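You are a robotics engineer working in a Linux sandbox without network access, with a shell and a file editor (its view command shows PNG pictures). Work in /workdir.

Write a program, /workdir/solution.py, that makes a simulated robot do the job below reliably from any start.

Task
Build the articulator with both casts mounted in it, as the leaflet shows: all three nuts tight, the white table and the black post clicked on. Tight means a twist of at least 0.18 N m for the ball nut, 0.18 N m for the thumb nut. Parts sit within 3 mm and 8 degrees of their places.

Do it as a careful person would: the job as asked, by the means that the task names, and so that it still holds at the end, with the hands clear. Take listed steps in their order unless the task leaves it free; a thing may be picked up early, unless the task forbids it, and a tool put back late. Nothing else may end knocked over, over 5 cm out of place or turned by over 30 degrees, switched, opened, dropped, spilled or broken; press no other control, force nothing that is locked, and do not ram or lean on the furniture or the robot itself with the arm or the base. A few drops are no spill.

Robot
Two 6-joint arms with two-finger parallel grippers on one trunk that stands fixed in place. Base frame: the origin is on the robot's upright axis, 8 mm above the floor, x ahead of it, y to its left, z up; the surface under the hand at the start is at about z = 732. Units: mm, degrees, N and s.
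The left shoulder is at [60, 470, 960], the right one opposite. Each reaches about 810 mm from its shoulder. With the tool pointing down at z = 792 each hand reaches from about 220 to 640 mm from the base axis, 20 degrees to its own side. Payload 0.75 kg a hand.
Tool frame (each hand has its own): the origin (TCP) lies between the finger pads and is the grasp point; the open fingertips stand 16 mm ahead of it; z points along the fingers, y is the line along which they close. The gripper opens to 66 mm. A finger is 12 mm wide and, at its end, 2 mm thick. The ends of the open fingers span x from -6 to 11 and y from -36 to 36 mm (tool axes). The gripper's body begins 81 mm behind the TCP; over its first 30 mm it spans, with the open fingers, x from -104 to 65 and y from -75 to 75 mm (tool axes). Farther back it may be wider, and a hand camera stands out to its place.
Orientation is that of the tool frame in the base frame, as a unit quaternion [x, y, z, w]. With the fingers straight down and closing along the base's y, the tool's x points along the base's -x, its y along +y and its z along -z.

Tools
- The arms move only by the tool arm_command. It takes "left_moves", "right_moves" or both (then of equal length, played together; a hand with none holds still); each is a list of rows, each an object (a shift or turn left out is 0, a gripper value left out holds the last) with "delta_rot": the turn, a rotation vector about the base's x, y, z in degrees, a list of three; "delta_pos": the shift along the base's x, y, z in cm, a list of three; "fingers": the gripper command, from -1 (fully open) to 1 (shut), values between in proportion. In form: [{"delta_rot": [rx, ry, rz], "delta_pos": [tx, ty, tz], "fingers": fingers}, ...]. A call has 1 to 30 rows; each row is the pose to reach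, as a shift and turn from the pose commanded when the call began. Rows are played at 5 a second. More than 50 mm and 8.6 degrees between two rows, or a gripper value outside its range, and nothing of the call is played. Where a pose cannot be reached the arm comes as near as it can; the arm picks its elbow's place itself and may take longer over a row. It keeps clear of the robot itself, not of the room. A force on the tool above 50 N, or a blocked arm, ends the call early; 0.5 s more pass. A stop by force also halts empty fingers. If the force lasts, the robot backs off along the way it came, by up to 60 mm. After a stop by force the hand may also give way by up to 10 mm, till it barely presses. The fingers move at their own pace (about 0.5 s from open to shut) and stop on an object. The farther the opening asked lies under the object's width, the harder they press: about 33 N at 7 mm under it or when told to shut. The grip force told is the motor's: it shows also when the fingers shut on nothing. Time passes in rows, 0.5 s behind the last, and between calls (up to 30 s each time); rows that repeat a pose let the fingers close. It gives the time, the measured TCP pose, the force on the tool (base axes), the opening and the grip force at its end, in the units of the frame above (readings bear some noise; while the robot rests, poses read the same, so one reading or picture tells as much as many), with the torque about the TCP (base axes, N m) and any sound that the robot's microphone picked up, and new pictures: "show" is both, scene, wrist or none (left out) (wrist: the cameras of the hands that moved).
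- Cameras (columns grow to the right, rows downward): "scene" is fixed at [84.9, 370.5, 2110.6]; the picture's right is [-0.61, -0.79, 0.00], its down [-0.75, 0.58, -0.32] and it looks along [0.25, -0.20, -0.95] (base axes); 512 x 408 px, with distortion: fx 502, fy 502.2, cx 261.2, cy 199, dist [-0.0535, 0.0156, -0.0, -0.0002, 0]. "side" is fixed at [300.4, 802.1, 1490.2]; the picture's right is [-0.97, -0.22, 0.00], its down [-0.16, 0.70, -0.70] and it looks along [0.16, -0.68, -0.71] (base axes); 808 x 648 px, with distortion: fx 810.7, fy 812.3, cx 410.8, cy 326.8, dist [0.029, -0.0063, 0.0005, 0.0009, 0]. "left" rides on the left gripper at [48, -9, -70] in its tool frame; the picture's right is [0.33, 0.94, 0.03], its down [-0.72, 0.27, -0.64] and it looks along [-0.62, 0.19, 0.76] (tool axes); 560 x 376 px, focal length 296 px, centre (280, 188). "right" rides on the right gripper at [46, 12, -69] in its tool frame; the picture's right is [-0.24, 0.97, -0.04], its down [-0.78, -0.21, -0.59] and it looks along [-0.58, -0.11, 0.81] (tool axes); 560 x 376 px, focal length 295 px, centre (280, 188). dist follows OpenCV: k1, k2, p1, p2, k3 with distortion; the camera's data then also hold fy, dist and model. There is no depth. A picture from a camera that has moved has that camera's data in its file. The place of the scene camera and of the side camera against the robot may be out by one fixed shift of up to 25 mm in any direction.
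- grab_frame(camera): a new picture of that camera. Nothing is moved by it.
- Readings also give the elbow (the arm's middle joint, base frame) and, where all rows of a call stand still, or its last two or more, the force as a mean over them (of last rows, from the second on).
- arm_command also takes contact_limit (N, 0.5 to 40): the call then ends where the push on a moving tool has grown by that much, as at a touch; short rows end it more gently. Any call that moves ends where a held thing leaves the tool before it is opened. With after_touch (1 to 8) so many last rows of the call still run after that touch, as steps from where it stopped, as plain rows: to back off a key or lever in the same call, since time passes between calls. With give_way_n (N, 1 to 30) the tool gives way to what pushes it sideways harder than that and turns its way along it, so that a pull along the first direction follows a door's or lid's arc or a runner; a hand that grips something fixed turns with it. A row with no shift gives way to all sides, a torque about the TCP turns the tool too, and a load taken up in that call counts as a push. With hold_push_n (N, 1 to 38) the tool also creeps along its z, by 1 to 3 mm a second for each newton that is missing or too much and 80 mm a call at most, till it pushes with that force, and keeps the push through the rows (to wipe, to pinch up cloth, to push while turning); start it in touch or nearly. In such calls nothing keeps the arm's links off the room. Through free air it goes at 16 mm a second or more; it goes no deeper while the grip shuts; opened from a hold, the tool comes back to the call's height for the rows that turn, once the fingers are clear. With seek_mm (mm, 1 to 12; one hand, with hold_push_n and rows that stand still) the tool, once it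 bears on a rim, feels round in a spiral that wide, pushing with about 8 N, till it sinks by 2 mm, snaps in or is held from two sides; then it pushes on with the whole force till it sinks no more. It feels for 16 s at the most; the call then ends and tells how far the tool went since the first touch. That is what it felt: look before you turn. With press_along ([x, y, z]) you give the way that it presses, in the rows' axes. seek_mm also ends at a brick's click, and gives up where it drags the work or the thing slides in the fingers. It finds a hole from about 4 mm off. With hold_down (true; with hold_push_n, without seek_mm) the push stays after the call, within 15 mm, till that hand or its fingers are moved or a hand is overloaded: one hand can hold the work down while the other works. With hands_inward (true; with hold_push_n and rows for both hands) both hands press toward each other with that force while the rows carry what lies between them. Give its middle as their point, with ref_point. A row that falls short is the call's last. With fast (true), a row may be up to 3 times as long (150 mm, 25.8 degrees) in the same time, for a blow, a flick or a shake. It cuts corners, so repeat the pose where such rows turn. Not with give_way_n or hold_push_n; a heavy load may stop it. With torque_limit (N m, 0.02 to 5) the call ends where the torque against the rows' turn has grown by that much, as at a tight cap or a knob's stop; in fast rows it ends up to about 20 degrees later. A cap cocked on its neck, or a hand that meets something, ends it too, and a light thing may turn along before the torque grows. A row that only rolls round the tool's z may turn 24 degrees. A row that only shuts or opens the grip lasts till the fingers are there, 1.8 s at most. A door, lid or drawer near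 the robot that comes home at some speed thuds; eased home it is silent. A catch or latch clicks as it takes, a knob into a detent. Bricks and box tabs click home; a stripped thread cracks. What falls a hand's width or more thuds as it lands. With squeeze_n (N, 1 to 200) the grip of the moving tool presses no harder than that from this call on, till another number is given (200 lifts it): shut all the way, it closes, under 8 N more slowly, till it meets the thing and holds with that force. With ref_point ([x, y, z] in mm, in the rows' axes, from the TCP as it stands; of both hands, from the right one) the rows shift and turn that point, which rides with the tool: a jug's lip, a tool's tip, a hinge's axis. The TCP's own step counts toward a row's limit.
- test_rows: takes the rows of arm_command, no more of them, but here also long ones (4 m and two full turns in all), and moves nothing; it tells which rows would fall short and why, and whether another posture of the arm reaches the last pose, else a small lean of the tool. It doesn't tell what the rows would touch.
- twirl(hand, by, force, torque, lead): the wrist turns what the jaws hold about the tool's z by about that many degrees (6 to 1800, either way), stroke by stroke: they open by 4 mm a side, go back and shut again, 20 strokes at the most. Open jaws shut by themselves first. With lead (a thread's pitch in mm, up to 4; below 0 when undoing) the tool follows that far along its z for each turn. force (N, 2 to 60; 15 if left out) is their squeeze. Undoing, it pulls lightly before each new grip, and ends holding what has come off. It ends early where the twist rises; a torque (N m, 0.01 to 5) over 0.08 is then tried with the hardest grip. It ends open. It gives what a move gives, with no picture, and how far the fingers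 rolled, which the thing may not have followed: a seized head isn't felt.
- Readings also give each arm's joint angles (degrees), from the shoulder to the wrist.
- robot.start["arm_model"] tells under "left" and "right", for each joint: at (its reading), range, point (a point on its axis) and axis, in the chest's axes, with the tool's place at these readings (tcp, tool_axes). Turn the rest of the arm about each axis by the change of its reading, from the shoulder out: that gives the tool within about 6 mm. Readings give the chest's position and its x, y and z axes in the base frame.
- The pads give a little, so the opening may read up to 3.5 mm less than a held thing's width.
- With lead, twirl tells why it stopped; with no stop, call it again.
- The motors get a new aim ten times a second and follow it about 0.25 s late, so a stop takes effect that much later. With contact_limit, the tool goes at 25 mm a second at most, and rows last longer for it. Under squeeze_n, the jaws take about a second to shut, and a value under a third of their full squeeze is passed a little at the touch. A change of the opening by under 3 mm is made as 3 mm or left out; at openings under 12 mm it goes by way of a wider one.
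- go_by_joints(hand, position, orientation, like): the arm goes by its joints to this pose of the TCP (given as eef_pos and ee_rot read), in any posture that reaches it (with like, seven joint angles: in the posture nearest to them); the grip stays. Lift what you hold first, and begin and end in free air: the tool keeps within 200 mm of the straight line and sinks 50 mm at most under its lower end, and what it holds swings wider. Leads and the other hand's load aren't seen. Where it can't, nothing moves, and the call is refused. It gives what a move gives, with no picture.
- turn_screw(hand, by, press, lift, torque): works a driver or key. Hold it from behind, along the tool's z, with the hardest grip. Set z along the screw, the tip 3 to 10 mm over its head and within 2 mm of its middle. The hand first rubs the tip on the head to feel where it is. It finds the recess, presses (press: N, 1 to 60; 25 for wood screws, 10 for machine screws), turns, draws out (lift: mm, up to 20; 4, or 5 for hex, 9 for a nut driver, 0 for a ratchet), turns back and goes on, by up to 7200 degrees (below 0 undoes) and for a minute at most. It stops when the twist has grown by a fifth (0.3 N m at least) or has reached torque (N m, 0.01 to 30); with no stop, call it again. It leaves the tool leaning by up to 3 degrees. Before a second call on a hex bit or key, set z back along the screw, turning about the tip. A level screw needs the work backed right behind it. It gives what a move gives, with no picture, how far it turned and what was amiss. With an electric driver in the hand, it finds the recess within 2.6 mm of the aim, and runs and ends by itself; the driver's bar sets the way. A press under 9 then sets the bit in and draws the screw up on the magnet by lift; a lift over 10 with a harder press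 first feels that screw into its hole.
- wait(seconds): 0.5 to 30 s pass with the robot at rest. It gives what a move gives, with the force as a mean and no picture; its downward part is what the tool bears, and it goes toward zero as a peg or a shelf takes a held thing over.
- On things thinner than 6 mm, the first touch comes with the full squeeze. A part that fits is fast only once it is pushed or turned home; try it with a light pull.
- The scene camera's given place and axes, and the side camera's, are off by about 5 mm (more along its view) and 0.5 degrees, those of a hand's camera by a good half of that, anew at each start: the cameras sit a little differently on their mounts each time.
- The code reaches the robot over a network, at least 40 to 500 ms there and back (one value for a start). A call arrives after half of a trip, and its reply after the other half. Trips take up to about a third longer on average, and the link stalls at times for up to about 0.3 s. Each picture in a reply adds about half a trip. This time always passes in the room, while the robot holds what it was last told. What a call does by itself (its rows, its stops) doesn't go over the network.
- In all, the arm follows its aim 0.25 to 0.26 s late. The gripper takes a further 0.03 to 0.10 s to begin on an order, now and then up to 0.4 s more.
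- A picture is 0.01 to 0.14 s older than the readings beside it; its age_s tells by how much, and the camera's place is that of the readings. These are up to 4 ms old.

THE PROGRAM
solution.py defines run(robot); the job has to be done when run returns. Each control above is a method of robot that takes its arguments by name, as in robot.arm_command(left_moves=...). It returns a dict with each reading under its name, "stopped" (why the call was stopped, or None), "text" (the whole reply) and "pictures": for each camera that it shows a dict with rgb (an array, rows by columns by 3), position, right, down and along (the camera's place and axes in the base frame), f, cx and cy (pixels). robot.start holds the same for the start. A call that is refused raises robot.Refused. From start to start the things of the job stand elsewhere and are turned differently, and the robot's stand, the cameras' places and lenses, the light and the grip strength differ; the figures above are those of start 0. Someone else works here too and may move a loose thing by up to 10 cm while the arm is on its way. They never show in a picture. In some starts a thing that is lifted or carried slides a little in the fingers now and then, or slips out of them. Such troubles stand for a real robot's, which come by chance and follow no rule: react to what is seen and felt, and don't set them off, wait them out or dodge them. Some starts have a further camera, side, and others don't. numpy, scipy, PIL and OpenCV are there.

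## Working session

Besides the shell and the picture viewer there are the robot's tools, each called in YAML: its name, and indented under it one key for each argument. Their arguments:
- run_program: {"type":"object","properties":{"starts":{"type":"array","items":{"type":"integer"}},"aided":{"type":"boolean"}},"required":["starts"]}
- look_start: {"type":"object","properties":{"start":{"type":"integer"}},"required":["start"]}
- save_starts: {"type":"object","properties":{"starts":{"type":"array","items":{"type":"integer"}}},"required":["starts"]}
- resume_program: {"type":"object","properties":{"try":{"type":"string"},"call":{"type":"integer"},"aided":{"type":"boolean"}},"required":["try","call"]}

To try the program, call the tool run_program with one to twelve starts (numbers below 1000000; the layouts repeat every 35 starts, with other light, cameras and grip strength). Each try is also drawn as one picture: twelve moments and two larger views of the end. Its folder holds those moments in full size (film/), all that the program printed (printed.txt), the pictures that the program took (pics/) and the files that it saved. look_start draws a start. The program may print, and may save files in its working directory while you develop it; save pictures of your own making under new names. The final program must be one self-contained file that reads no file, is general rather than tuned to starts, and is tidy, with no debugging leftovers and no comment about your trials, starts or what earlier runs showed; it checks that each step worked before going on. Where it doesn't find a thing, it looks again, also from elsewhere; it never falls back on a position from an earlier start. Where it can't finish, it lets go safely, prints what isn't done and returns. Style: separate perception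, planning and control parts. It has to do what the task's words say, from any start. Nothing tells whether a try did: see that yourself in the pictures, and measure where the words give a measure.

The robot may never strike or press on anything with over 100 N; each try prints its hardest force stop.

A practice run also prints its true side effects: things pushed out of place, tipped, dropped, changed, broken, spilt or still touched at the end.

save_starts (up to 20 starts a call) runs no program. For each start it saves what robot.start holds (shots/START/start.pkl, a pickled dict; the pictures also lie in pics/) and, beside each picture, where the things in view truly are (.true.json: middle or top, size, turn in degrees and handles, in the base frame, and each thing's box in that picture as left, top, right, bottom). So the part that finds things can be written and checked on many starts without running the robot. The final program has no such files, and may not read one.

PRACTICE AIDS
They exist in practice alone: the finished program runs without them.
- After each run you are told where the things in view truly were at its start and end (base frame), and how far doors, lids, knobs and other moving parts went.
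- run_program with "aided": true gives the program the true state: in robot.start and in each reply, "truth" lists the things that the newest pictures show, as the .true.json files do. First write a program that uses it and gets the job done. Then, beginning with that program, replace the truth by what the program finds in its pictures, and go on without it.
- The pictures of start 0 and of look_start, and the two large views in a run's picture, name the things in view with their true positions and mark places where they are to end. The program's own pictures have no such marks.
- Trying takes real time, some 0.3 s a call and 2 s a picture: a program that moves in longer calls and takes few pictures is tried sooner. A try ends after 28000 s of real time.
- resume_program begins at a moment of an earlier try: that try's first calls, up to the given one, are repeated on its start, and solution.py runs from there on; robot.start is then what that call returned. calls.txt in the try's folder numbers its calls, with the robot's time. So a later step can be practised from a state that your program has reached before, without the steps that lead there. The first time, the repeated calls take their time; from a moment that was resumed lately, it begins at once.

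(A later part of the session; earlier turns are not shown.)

```bash
cd /workdir && ls && wc -l src/*.py && cat build.sh && cat dev/stub.py && df -h . | tail -1 && ls runs | tail -15
```

```text
build.sh
dev
lg
pics
runs
shots
solution.py
src
start0
view
    20 src/0_head.py
   254 src/1_geometry.py
   182 src/2_shapes.py
   178 src/3_fit.py
   127 src/4_belief.py
   241 src/5_world.py
   325 src/6_find.py
   475 src/7_plan.py
   223 src/8_control.py
   569 src/9_skills.py
  2594 total
#!/bin/bash
cd /workdir && cat src/[0-9]*.py > dev/sol.py && python -c "import ast;ast.parse(open('dev/sol.py').read())"
import sys; sys.path.insert(0,'/workdir/dev')
import hx
def run(robot):
    hx.Job.ATTEMPTS=4
    hx.main(robot)
/dev/vda        252G   17G   65G  21% /
036_start3
036_start5
036_start7
036_start9
037_start111
037_start128
037_start129
037_start130
037_start131
037_start132
037_start133
037_start134
038_start131
038_start134
039_start131
```

```bash
cd /workdir && cat src/6_find.py
```

```text
WORK_AREA = np.array([[170.0, -600.0], [790.0, 570.0]])
RACK_HEIGHT = 15.5
RACKED = {WAX: (2.0, 0.5), CROSS_BAR: (2.0, 0.5), ARM: (3.0, 3.0)}  # with the doubt of their height and tilt on a rack


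def level_grid(area, step):
    return np.stack(np.meshgrid(*[np.arange(*ends, step) for ends in area.T], [0.0], indexing="ij"), axis=-1)[:, :, 0]


def resting(shape, rotation, spot, scale):
    """The place of a shape that is turned so and rests with its middle over a spot."""
    turned = scale * shape.corners @ rotation.T
    return pose(rotation, spot - (*(scale * rotation @ shape.centre)[:2], turned[:, 2].min() * (rotation[2, 2] < 0.99)))


class Finder:
    """Finds parts whose place is not known: colours propose places, and edges confirm one of them."""

    def __init__(self, world):
        self.world, self.bench = world, None

    def open_pixels(self, shot):
        """Where in a shot neither a finger nor a known part shows, nor what lies beside the bench once that is mapped."""
        world, hand = self.world, self.world.recall(shot)
        back = invert(hand.camera.place())
        mask = cv2.dilate(sum(shot.view.silhouette(*screen[:2]) for screen in hand.finger_screens()), np.ones((9, 9)))
        for part in world.parts:
            if part.kind is not STAND:
                mask |= shot.view.silhouette(part.shape, back @ world.sized(part.place()))
        if self.bench:
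            mask |= 1 - self.bench.outline_in(shot.view, back)
        return np.float32(cv2.dilate(mask, np.ones((5, 5))) == 0)

    def tint_map(self, shots, tints, points, expected=0.5):
        """How much more than expected points (bench axes) show these tints in the shots; 0 where they are unseen."""
        votes, weights = 0.0, 0.3
        for shot in shots:
            hand = self.world.recall(shot)
            seen = cv2.transform(np.float32(points), (invert(hand.camera.place()) @ self.world.bench.place())[:3])
            pixels = shot.view.project(seen)
            tint, shown = cv2.split(shot.view.read(cv2.merge([shot.view.tint(tints, hand.bench_colour),
                                                              self.open_pixels(shot)]), pixels))
            shown = shown * shot.view.contains(pixels) * (seen[..., 2] > 20) / (0.5 + (seen[..., 2] / 500) ** 2)
            votes, weights = votes + shown * (tint - expected), weights + shown
        return np.float32(votes / weights)

    def learn_bench_colour(self, shots):
        for side, hand in self.world.hands.items():
            points = carry(self.world.bench.place(), level_grid(np.array([[300, -500], [600, 500]]), 10.0))
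            samples = []
            for shot in (shot for shot in shots if shot.side == side):
                pixels = shot.view.project(carry(invert(self.world.recall(shot).camera.place()), points))
                shown = shot.view.contains(pixels) & (shot.view.read(self.open_pixels(shot), pixels) > 0.9)
                samples.append(shot.view.read(shot.view.image, pixels)[shown])
            hand.bench_colour = np.median(colour_of(np.vstack(samples)), axis=0)

    def support(self, points):
        """The height of the stand's plate at the points that lie over it, else 0."""
        stand = self.world.part(STAND)
        if not stand.parent:
            return np.zeros(points.shape[:-1])
        corner = stand.shape.solids[0].corners.max(0)
        return corner[2] * np.all(np.abs(carry(invert(stand.local), points)[..., :2]) < corner[:2], axis=-1)

    def propose(self, kind, shots, area, posture, height):
        """The likeliest places (bench axes) for a part in this posture, in groups that differ by yaw alone."""
        patch, tints = kind.look(posture)
        scale, step = self.world.scale, np.clip(patch.radius / 12, 1.5, 4.0)
        rest = self.world.sized(resting(kind.shape, posture, np.zeros(3), scale))
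        solids = [carry(rest, solid.corners) for solid in patch.solids]
        widest = max(solids, key=lambda corners: np.ptp(corners[:, 0]) * np.ptp(corners[:, 1]))
        spots = level_grid(area, step)
        spots[..., 2] = self.support(spots) if height is None else height
        tints = self.tint_map(shots, tints, spots + UP * (widest[:, 2].max() - 0.3 * np.ptp(widest[:, 2])))
        half = int(scale * patch.radius / step) + 5
        yaws = np.arange(0, max(kind.period, 1) if abs(posture[2, 2]) > 0.99 else 360, 10 if kind.shape.radius > 60 else 15)
        scores = []
        for yaw in yaws:
            inside = np.zeros((2 * half + 1,) * 2, np.float32)
            for corners in solids:
                outline = np.int32(8 * ((corners @ rot_z(yaw).T)[:, 1::-1] / step + half))
                cv2.fillConvexPoly(inside, cv2.convexHull(outline), 1, shift=3)
            around = cv2.dilate(inside, cv2.getStructuringElement(cv2.MORPH_ELLIPSE, (7, 7))) - inside
            scores.append(cv2.filter2D(tints, -1, inside / inside.sum() - around / around.sum(), borderType=cv2.BORDER_CONSTANT))
        best, groups = np.max(scores, axis=0), []
        while len(groups) < 4 and best.max() > 0.12:
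            cell = np.unravel_index(best.argmax(), best.shape)
            groups.append([resting(kind.shape, rot_z(yaw) @ posture, spots[cell], scale)
                           for yaw, score in zip(yaws, scores) if score[cell] > best[cell] - 0.1])
            best[(np.linalg.norm(spots - spots[cell], axis=-1) < 0.4 * kind.shape.radius) | (best < 0.5 * best[cell])] = 0
        return groups

    def choose(self, part, guesses, shots, enough=0.25, odds=lambda: 1.0):
        """Believes that one of the guesses which the shots bear out best, if they bear out any.

        A guess is a place in the bench's axes, and by how much its height and its tilt may be off."""
        world, belief = self.world, self.world.belief
        before, riders = belief.snapshot(), [rider for rider in world.riders(part) if rider.kind.period]
        best = enough, before
        for place, (rise, tilt) in guesses:
            level = pose(place[:3, :3].T, world.scale * part.shape.centre * (1, 1, place[2, 2] < 0.99))
            size = 1.5 + part.shape.radius / 40
            belief.restart(part, world.bench, place, spread((size, size, 0.05 + rise), (tilt, tilt, max(tilt, 5.0))), level)
            evidence = sum(world.see(shot, part, 0.15 if riders else 0.4, 0.15) + sum(world.see(shot, rider) for rider in riders)
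                           for shot in sorted(shots, key=lambda shot: -self.outlook(shot, part))) / (1 + tilt / 60)
            if evidence > best[0] and evidence * odds() > best[0]:
                best = evidence * odds(), belief.snapshot()
            belief.restore(before)
        belief.restore(best[1])
        return best[0] * (best[1] is not before)

    def outlook(self, shot, part):
        """The share of a part's corners that lie in a shot, clear of the fingers."""
        hand = self.world.hands[shot.side]
        corners = carry(invert(forward(shot.side, shot.joints + hand.arm.errors[:6]) @ hand.camera.local) @ part.place(),
                        part.shape.corners[::4])
        return np.mean(shot.view.contains(shot.view.project(corners), 10) & ~hidden(corners, hand.finger_screens()))

    def find(self, part, shots):
        """Looks all over the bench for a part that lies as the kit is laid out."""
        kind, batches = part.kind, [shots] if self.world.parts else [[shot] for shot in shots]
        places = [place for batch in batches
                  for group in self.propose(kind, batch, WORK_AREA, rot_y(90 * (kind is POST)),
                                            RACK_HEIGHT if kind in RACKED else None)[:4 if batch is shots else 1]
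                  for place in group]
        self.choose(part, product(places, [RACKED.get(kind, (0, 0))]), shots)

    def find_pin(self, shots):
        """Looks for the pin at both ends of its stand, which also settles which way round that stands."""
        pin, stand = self.world.part(PIN), self.world.part(STAND)
        holder, turned = shift(*stand.shape.solids[1].centre[:2], 8.4), stand.local @ pose(rot_z(180))
        self.choose(pin, product([stand.local @ holder, turned @ holder], [(1.0, 1.0)]), shots, -1.0)
        if pin.known and np.linalg.norm((pin.local - turned @ holder)[:3, 3]) < 30:
            self.world.belief.restart(stand, self.world.bench, turned, spread(1.0, 1.0))

    def find_kit(self, shots):
        for part in self.world.kit:
            if not part.known and part.kind is not PIN:
                self.find(part, shots)
            elif not part.known and self.world.part(STAND).known:
                self.find_pin(shots)

    def find_frame(self, shots, area):
        """Looks for the frame, also by way of the uppermost part on it that is not round."""
        frame = self.world.part(FRAME)
        places = sum(self.propose(FRAME, shots, area, np.eye(3), 0.0), [])
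        riders = sorted((rider for rider in self.world.riders(frame) if rider.kind.period), key=lambda rider: rider.local[2, 3])
        for top in riders[-1:]:
            back = invert(pose(rot_z(heading(top.local[:3, 0])), top.local[:3, 3]))
            tops = sum(self.propose(top.kind, shots, area, np.eye(3), top.local[2, 3])[:2], [])
            places += [place @ twin @ back for place in tops for twin in twins(top.kind)]
        return self.choose(frame, product(places, [(0, 0)]), shots)

    def suspects(self, kind, shots, area):
        """Points over the bench where something unknown of a part's size and colours shows, the likeliest first."""
        heights = np.array([6.0, 14, 24, 36, 50, 68, 88, 110, 135])
        spots, blur = level_grid(area, 3.0) + heights[:, None, None, None] * UP, 0.12 * kind.shape.girth
        layers = np.split(self.tint_map(shots, kind.any_look[1], np.vstack(spots), 0.05), len(heights))
        scores = np.array([cv2.GaussianBlur(layer, (0, 0), blur) - cv2.GaussianBlur(layer, (0, 0), 3 * blur) for layer in layers])
        scores, found = scores * (1 - spots[..., 2] / 400), []
        while len(found) < 3 and scores.max() > 0.04:
            found.append(spots[np.unravel_index(scores.argmax(), scores.shape)])
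            scores[np.linalg.norm((spots - found[-1])[..., :2], axis=-1) < 20 + kind.shape.radius] = 0
        if kind in (COLUMN, PIN):  # while they stand, only their tops show well
            found[1:1] = [carry(group[0], kind.shape.centre) for group in self.propose(kind, shots, area, np.eye(3), None)[:2]]
        return found

    def postures(self, kind, count, slant):
        """Random postures in which a part lies on a face of its hull, or slants off one."""
        random, hull = self.world.random, ConvexHull(kind.shape.corners)
        a, b, c = np.moveaxis(hull.points[hull.simplices], 1, 0)
        areas = np.linalg.norm(np.cross(b - a, c - a), axis=1)
        ups = -hull.equations[random.choice(len(areas), count, p=areas / areas.sum()), :3]
        ups[::8] = UP
        ups = unit(ups + slant * random.normal(size=ups.shape))
        if kind in (COLUMN, CROSS_BAR, WAX):  # alike at top and bottom
            ups[:, 2] = np.abs(ups[:, 2])
        aheads = unit(np.cross(random.normal(size=ups.shape), ups))
        return np.stack([aheads, np.cross(ups, aheads), ups], axis=1)

    def coverage(self, shot, kind, spot, rotations, centres):
        """How much more of a part's colours there is inside its silhouette than around it, for each rotation at its centres."""
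        hand, view, (shape, tints) = self.world.recall(shot), shot.view, kind.any_look
        back = invert(hand.camera.place()) @ self.world.bench.place()
        cell = min(shape.radius / 14, shape.girth / 7)
        half, middle, zoom = int(1.3 * shape.radius / cell) + 3, view.project(carry(back, spot)), carry(back, spot)[2] / view.focal / cell
        tint = cv2.GaussianBlur((view.tint(tints, hand.bench_colour) - 0.3) * self.open_pixels(shot), (0, 0), 0.4 / zoom)
        tint = cv2.warpAffine(tint, np.column_stack([zoom * np.eye(2), 2 * half - zoom * middle]), (4 * half, 4 * half))
        scores = []
        for rotation, points in zip(rotations, centres):
            inside = np.zeros((2 * half + 1,) * 2, np.float32)
            for solid in shape.solids:
                corners = carry(back, spot + self.world.scale * (solid.corners - shape.centre) @ rotation.T)
                cv2.fillConvexPoly(inside, cv2.convexHull(np.int32(8 * (zoom * (view.project(corners) - middle) + half))), 1, shift=3)
            around = cv2.dilate(inside, disc(2)) - inside
            matches = cv2.filter2D(tint, -1, inside / inside.sum() - around / around.sum(), borderType=cv2.BORDER_CONSTANT)
            scores.append(view.read(matches, zoom * (view.project(carry(back, points[None])) - middle) + 2 * half)[0])
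        return np.array(scores)

    def tumbles(self, kind, shots, spot, flat):
        """The best guesses at a part near a spot (bench axes), flat on the bench or else leaning on something."""
        shape, scale = kind.shape, self.world.scale
        rotations = self.postures(kind, (1200 if kind.period else 600) // (1 + flat), 0.0 if flat else 0.35)
        reach = 8 + 0.9 * shape.radius - 0.4 * shape.girth
        grid = level_grid(spot[:2] + [[-reach], [reach]], shape.girth / 8).reshape(-1, 3)
        lowest = np.array([carry(resting(shape, turn, np.zeros(3), scale), scale * shape.centre)[2:] for turn in rotations])
        heights = lowest + self.support(spot) if flat else np.maximum(lowest, spot[2] - 20) + (0, 7, 15, 24)
        centres = np.float32(grid + heights[..., None, None] * UP).reshape(len(rotations), -1, 3)
        scores = sum(self.coverage(shot, kind, spot, rotations, centres) for shot in shots)
        best, guesses = scores.max(axis=1), []
        while len(guesses) < 16 and best.max() > max(0.0, 0.5 * scores.max()):
            rotation, centre = rotations[best.argmax()], centres[best.argmax(), scores[best.argmax()].argmax()]
            guesses.append((pose(rotation, centre - scale * rotation @ shape.centre), (0.7, 0.7) if flat else (4.0, 9.0)))
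            best[np.sum(rotations * rotation, axis=1)[:, 0 if kind.period else 2:].min(axis=1) > 0.94] = 0
        return guesses

    def plausibility(self, part, shots):
        """A factor that drops if a part is not upright, sinks into the bench, or leaves edges within it unexplained."""
        world, unexplained = self.world, []
        for shot in shots:
            hand = world.recall(shot)
            place = invert(hand.camera.place()) @ part.place()
            edges = np.linalg.norm(shot.view.grain, axis=2) ** 2 * shot.view.silhouette(part.shape, world.sized(place))
            drawn = np.zeros(edges.shape, np.uint8)
            drawn[tuple(np.rint(Contour(shot.view, part.shape, place, world.scale).pixels).astype(int).T[::-1])] = 1
            unexplained.append(edges[cv2.dilate(drawn, disc(4)) == 0].sum() / (edges.sum() + 1))
        if part.kind is ARM and upright(part.local):
            if self.tint_map(shots, PALE.split(), carry(world.sized(part.local), HINGE_CAPS[None]), 0.2).max() < 0:
                return 0.3
        sunk = -carry(world.sized(part.local), part.shape.corners)[:, 2].min()
        return (1 - 0.7 * np.median(unexplained)) * np.interp(sunk, (2, 6), (1, 0.6)) * (1 if part.local[2, 2] > 0.98 else 0.92)

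    def find_tumbled(self, part, shots, spot):
        """Looks for a part in any posture, in close shots of a spot."""
        guesses = self.tumbles(part.kind, shots, spot, True) + self.tumbles(part.kind, shots, spot, False)
        area = spot[:2] + np.multiply([[-1], [1]], max(45, part.shape.radius))
        for height in (None, RACK_HEIGHT) if part.kind in RACKED else (None,):
            groups = self.propose(part.kind, shots, area, np.eye(3), height)
            guesses += [(place, (2.0, 0.7)) for group in groups[:2] for place in group[:6]]
        return self.choose(part, guesses, shots, 0.15, lambda: self.plausibility(part, shots))


def disc(radius):
    return cv2.getStructuringElement(cv2.MORPH_ELLIPSE, (2 * radius + 1,) * 2)


class BenchMap:
    """Where the bench is bare, and what stands on it or near it besides the parts."""

    STEP = 2.5
    ROBOT = [block(212, 900, 700, 855, -25), *[drum(95, 855, 1010, x, y, 12) for x, y, _ in SHOULDER.values()]]

    def __init__(self, finder, shots):
        self.world = finder.world
        self.spots = level_grid(WORK_AREA, self.STEP)
        bare = np.uint8(finder.tint_map(shots, ("bench", "shade"), self.spots) > 0.02)
        racks = np.uint8(finder.tint_map(shots, ("teal",), self.spots + 10 * UP) > 0.02)
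        paper = finder.tint_map(shots, ("white", "steel", "floor"), self.spots)
        perched = [part for part in self.world.parts if part.kind in RACKED]
        standing = self.footprints({part: part.place() for part in self.world.parts if part not in perched})
        covered = self.footprints({part: part.place() for part in perched})
        racks = cv2.morphologyEx(racks & ~cv2.dilate(standing, disc(3)), cv2.MORPH_OPEN, disc(1))
        racks = cv2.morphologyEx(racks | covered, cv2.MORPH_CLOSE, disc(3))
        known = cv2.dilate(standing | racks, disc(4))
        leaflets = self.find_leaflet(bare | known, np.where(known, -0.5, paper))
        self.solids = self.ROBOT + leaflets
        self.bare = cv2.morphologyEx(bare | cv2.dilate(standing, disc(2)), cv2.MORPH_CLOSE, disc(4)) & ~racks
        self.ground = cv2.erode(cv2.morphologyEx(self.bare | racks, cv2.MORPH_CLOSE, disc(20)), disc(2))
        tall = (1 - cv2.morphologyEx(self.bare | racks, cv2.MORPH_CLOSE, disc(6))) * (self.spots[..., 0] > 520)
        for leaflet in leaflets:
            tall &= ~cv2.dilate(self.draw([leaflet.corners]), disc(4))
        tall = np.minimum(15 * tall + 2 * self.STEP * cv2.distanceTransform(tall, cv2.DIST_L2, 3), 160)
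        self.heights = np.maximum(np.float32(RACK_HEIGHT * racks), tall)
        self.broad_heights = cv2.dilate(self.heights, disc(7))

    def find_leaflet(self, bare, paper):
        """The wedge under the leaflet, which leans back from a long straight edge of paper on the bench."""
        foot = self.spots[2:-2][(paper[4:] > 0.05) & (bare[:-4] > 0)]
        foot = foot[(np.abs(foot[:, 0] - 620) < 140) & (np.abs(foot[:, 1]) < 380)]
        bins = np.arange(300.0, 900.0, 2.0)
        votes = [(counts.max(), yaw, bins[counts.argmax()] + 1) for yaw in np.arange(-30, 30, 0.5)
                 for counts in [np.convolve(np.histogram(foot @ rot_z(yaw)[:, 0], bins)[0], np.ones(3), "same")]]
        count, yaw, distance = max(votes)
        if count < 40:
            return []
        points = self.spots @ rot_z(yaw)
        strip = np.abs(points[..., 0] - distance - 9) < 6
        order = np.argsort(points[strip][:, 1])
        along, total = points[strip][order, 1], np.cumsum(1 - 2.0 * bare[strip][order] * (paper[strip][order] < 0.05))
        middle = np.searchsorted(along, np.median([y for x, y, _ in foot @ rot_z(yaw) if abs(x - distance) < 4]))
        ends = along[total[:middle + 1].argmin()], along[middle + total[middle:].argmax()]
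        corners = [(distance + back, y, z) for y in ends for back, z in ((0, 0), (150, 0), (150, 275))]
        return [Solid(carry(self.world.bench.place() @ pose(rot_z(yaw)), np.array(corners)))]

    def cells(self, points):
        return (points[..., 1::-1] - WORK_AREA[0, ::-1]) / self.STEP

    def read(self, layer, points):
        column, row = np.moveaxis(np.clip(np.rint(self.cells(points)), 0, np.array(layer.shape[::-1]) - 1).astype(int), -1, 0)
        return layer[row, column]

    def draw(self, bodies):
        mask = np.zeros(self.spots.shape[:2], np.uint8)
        for corners in bodies:
            cv2.fillConvexPoly(mask, cv2.convexHull(np.int32(8 * self.cells(corners))), 1, shift=3)
        return mask

    def outline_in(self, view, back):
        """The pixels of a view that show the bench or what lies on it. `back` is the base's place in the camera's axes."""
        square = np.array([(x, y, 0.0) for x in (300, 500) for y in (-100, 100)])
        seen = carry(back @ self.world.bench.place(), square)
        pixels = view.focal * seen[:, :2] / seen[:, 2:] + view.centre
        mask = cv2.warpPerspective(self.ground, cv2.findHomography(self.cells(square), pixels)[0], tuple(view.size))
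        return mask & ~view.silhouette(self, back)

    def footprints(self, layout):
        return self.draw(carry(self.world.sized(place), solid.corners)
                         for part, place in layout.items() for solid in part.shape.solids)

    def room(self, layout):
        """For each spot, how far the bare bench reaches around it."""
        free = cv2.copyMakeBorder((self.bare & ~self.footprints(layout))[1:-1, 1:-1], 1, 1, 1, 1, cv2.BORDER_CONSTANT)
        return self.STEP * cv2.distanceTransform(free, cv2.DIST_L2, 5)
```

```bash
cd /workdir && cat src/5_world.py
```

```text
def tool_reading(reply, side):
    return pose(Rotation.from_quat(reply[f"{side}_ee_rot"]).as_matrix(), reply[f"{side}_eef_pos"])


def joint_reading(reply, side):
    """The joint angles, which are told to a tenth of a degree only, refined by the tool's told position."""
    joints = np.delete(np.array(reply[f"{side}_joint angles"], float), 2)
    if side == "left":
        joints *= (-1, 1, 1, -1, 1, -1)
    tool, points, axes = chain(side, joints)
    slopes = np.radians(np.cross(axes, tool[:3, 3] - points).T)
    return joints + slopes.T @ np.linalg.solve(slopes @ slopes.T + 10 * np.eye(3), reply[f"{side}_eef_pos"] - tool[:3, 3])


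def camera_reading(picture):
    left, _, right = np.linalg.svd(np.array([picture["right"], picture["down"], picture["along"]], float).T)
    return pose(left @ right, picture["position"])


class Part(Link):
    """A thing of the job, with its believed place."""

    def __init__(self, belief, kind):
        super().__init__(belief, None, np.eye(4), np.zeros(6))
        self.kind, self.shape, self.clicked_on = kind, kind.shape, False

    @property
    def known(self):
        return self.parent.known if isinstance(self.parent, Part) else self.parent is not None

    def lose(self):
        """From now on its place is unknown. It keeps the one where it was last."""
        self.local, self.parent = self.place(), None


@dataclass
class Shot:
    """A hand camera's picture with the posture it was taken in."""

    side: str
    view: View
    joints: np.ndarray
    ways: np.ndarray
    opening: float


class Hand:
    """Where one gripper and its camera truly are."""

    SLOP = spread(0.3, 0.07)

    def __init__(self, belief, side, start):
        self.belief, self.side = belief, side
        self.arm = ArmLink(belief, side)
        self.tool = Link(belief, self.arm, np.eye(4), self.SLOP)
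        mount = invert(tool_reading(start, side)) @ camera_reading(start["pictures"][side])
        self.camera = Link(belief, self.tool, mount, spread((2.5, 2.5, 4.0), 0.3))
        self.opening, self.bench_colour = FULL_OPENING, None

    def take_posture(self, joints, ways, opening):
        moved = np.abs((joints - self.arm.joints) / (20, 20, 30, 40, 40, 120)).sum()
        if moved:
            self.belief.fade(self.tool, 0.95 * np.exp(-moved), self.SLOP)
        self.arm.joints, self.arm.ways, self.opening = joints, ways, opening

    def joints_for(self, tool):
        """The joint readings at which the tool truly has this pose."""
        stand = self.arm.stand.place() @ pose(None, -SHOULDER[self.side])
        return inverse(self.side, invert(stand) @ tool @ invert(self.tool.local)) - self.arm.misreading

    def span(self, tool):
        """The way from the shoulder to the wrist."""
        return tool[:3, 3] - WRIST_TO_TOOL * tool[:3, 2] - self.arm.stand.local[:3, 3]

    def joints_near(self, tool, reach=602.0):
        """Like joints_for, but drawn in to a reach and kept off the joints' stops."""
        x, y, z = self.span(tool)
        inward = max(0.0, 1 - np.sqrt(reach ** 2 - z ** 2) / np.hypot(x, y))
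        return np.clip(self.joints_for(shift(-inward * x, -inward * y) @ tool), *JOINT_STOPS)

    def tool_at(self, joints):
        return self.arm.stand.place() @ pose(None, -SHOULDER[self.side]) @ forward(self.side, joints + self.arm.misreading)

    def finger_screens(self):
        return [(shape, invert(self.camera.local) @ shift(y=side * self.opening / 2), 0.7)
                for side, shape in FINGERS.items()]


KIT = (FRAME, RED_PLATE, YELLOW_CAST, WAX, ARM, STAND, PIN, BLACK_PLATE, BLUE_CAST, CROSS_BAR, BALL_NUT, BALL_NUT,
       TABLE, THUMB_NUT, POST, COLUMN, COLUMN)  # the most striking first


class World:
    """What is known of the bench, the parts and the hands."""

    def __init__(self, start):
        self.belief = Belief()
        self.random = np.random.default_rng(0)
        self.hands = {side: Hand(self.belief, side, start) for side in SHOULDER}
        self.bench = Link(self.belief, None, shift(z=738.0), spread((0, 0, 9.0), 0))
        self.kit = [Part(self.belief, kind) for kind in KIT]

    @property
    def parts(self):
        """The parts whose place is known."""
        return [part for part in self.kit if part.known]

    def part(self, kind):
        return next(part for part in self.kit if part.kind is kind)

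    def riders(self, base):
        return [part for part in self.kit if part.parent is base]

    def load(self, side):
        """The part that a hand holds, if any."""
        return next(iter(self.riders(self.hands[side].tool)), None)

    @property
    def scale(self):
        return self.belief.scale

    @property
    def bench_height(self):
        return self.bench.local[2, 3]

    def sized(self, place):
        return place @ np.diag([self.scale] * 3 + [1.0])

    def recall(self, shot):
        """Puts the hand that took a shot back into that posture, and returns it."""
        hand = self.hands[shot.side]
        hand.take_posture(shot.joints, shot.ways, shot.opening)
        return hand

    def absorb(self, camera, link, fit, centre, radius, blur=0.0009):
        """Corrects the belief by a fit, allowing for edges that show a little off their true place."""
        place, slopes = self.belief.appearance(camera, link)
        if not isinstance(link, Part):
            slopes[:, 0] = 0
        ray = centre - invert(place)[:3, 3]
        blur = blur * np.linalg.norm(ray)
        floor = block_diag(blur ** 2 * (np.eye(3) + np.outer(ray, ray) / radius ** 2), (1.5 * blur / radius) ** 2 * np.eye(3))
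        about = adjoint(pose(None, centre))
        damping = np.linalg.inv(np.eye(6) + fit.information @ about @ floor @ about.T)
        self.belief.correct(slopes, damping @ fit.information, damping @ fit.pull)

    def see_fingers(self, shot):
        """Finds the camera's seat on the hand from the fingers in its picture."""
        hand = self.recall(shot)
        both = Shape([Solid(solid.corners + (0, side * shot.opening / 2, 0), outline=solid.outline)
                      for side, shape in FINGERS.items() for solid in shape.solids])
        place, slopes = self.belief.relation(hand.camera, hand.tool)
        fit = fit_shape(shot.view, both, place, self.belief.doubt(slopes), 1.0, [], self.random)
        if fit and fit.quality > 0.55:
            self.absorb(hand.camera, hand.tool, fit, np.zeros(3), shot.opening / 2)
        return fit

    def screens(self, hand, part):
        back = invert(hand.camera.place())
        middle = carry(back @ part.place(), part.shape.centre)
        screens = hand.finger_screens()
        for other in self.parts:
            place = back @ self.sized(other.place())
            aside = np.linalg.norm(np.cross(carry(place, other.shape.centre), unit(middle)))
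            if other is not part and aside < other.shape.radius + part.shape.radius:
                screens.append((other.shape, place, -0.3))
        return screens

    def match(self, shot, part, slack=spread(0.3, 0.3)):
        """Fits a part to a shot near its believed place, without changing the belief."""
        hand = self.recall(shot)
        place, slopes = self.belief.appearance(hand.camera, part)
        middle = carry(place, part.shape.centre)
        if middle[2] < 30 or not shot.view.contains(shot.view.project(middle), -part.shape.radius * 250 / middle[2]):
            return None
        covariance = self.belief.doubt(slopes) + np.diag(slack ** 2)
        return fit_shape(shot.view, part.shape, place, covariance, self.scale, self.screens(hand, part), self.random)

    def likeness(self, shot, part, place):
        """How much more of a part's colours there is inside its outline than around it."""
        hand, view, (patch, tints) = self.hands[shot.side], shot.view, part.kind.look(part.place())
        inside = view.silhouette(patch, self.sized(place))
        around = cv2.dilate(inside, np.ones((9, 9))) - cv2.dilate(inside, np.ones((3, 3)))
        screens = [screen[:2] for screen in self.screens(hand, part) if screen[0] is not STAND.shape]
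        tint, shares = view.tint(tints, hand.bench_colour), []
        for mask, behind in ((inside, carry(self.sized(place), patch.corners)), (around, None)):
            shown = (mask > 0) & (sum(view.silhouette(*screen, behind) for screen in screens) == 0)
            shares.append(tint[shown].sum() / max(shown.sum(), 0.3 * mask.sum(), 1))
        return shares[0] - shares[1]

    def see(self, shot, part, least_share=0.3, least_likeness=None):
        """Corrects the belief by what a shot shows of a part.

        Returns the evidence that the part is there: negative if it is missing, 0 if it cannot show."""
        fit = self.match(shot, part)
        if fit is None or fit.share < least_share:
            return 0.0
        mirrors_bench = part.kind in (COLUMN, PIN) and not upright(part.place())
        evidence = fit.quality - (0.24 if mirrors_bench else 0.36)
        if least_likeness is not None and (part.kind is not PIN or mirrors_bench):
            likeness = self.likeness(shot, part, fit.place) - least_likeness / (1 + mirrors_bench)
            evidence = min(evidence, likeness) if min(evidence, likeness) < 0 else evidence + 0.3 * likeness
        if evidence > 0:
            radius = self.scale * np.ptp(part.shape.corners[:, 0]) / 2
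            self.absorb(self.hands[shot.side].camera, part, fit, self.scale * part.shape.centre, radius,
                        0.004 if part.kind is STAND else 0.0009)
        return fit.share * evidence

    def prominence(self, shot, part):
        hand = self.recall(shot)
        place = invert(hand.camera.place()) @ part.place()
        return Contour(shot.view, part.shape, place, self.scale, self.screens(hand, part)).weights.sum()

    def leeway(self, part):
        """How far a part may have moved unnoticed, along and about the axes of a place in it."""
        centre = self.scale * part.shape.centre
        if part.parent is self.bench:
            return spread((5.0, 5.0, 0), (0, 0, 6.0)), pose(part.local[:3, :3].T, centre)
        if isinstance(part.parent, Part):
            return spread(2.5, 4.0), pose(None, centre)
        return spread((2.5, 0.3, 2.5), (3.0, 6.0, 2.0)), invert(part.local) @ pose(None, FINGERTIP)

    def watch(self, shot, part):
        """Like see, for a part with all that is on it. It follows one that was pushed a little, or slid or swung in the fingers."""
        members = sorted([part, *self.riders(part)], key=lambda member: -self.prominence(shot, member))[:7]
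        least = (0.3, 0.1) if part.parent is self.bench and part.kind is not FRAME else (0.1, None)
        swings = (15, -15, 30, -30, 45, -45, 60, -60) if part.parent is self.recall(shot).tool and part.shape.radius > 25 else ()
        before, best, pads = self.belief.snapshot(), None, pose(None, FINGERTIP - 4 * UP)
        for share, swing in [(0.0, 0), (0.3, 0), (1.0, 0)] + [(1.0, swing) for swing in swings]:
            if swing and best[0] > 0.17:
                break
            part.local = pads @ pose(rot_y(swing)) @ invert(pads) @ part.local
            deviations, about = self.leeway(part)
            self.belief.loosen(part, share * deviations, about)
            evidence = sum(self.see(shot, member, *least * (member is part)) for member in members)
            if not best or evidence > (1 + 0.16 * share) * max(best[0], 0) + (0.05 if swing else 0.015):
                best = evidence, self.belief.snapshot()
            self.belief.restore(before)
        self.belief.restore(best[1])
        return best[0]
```

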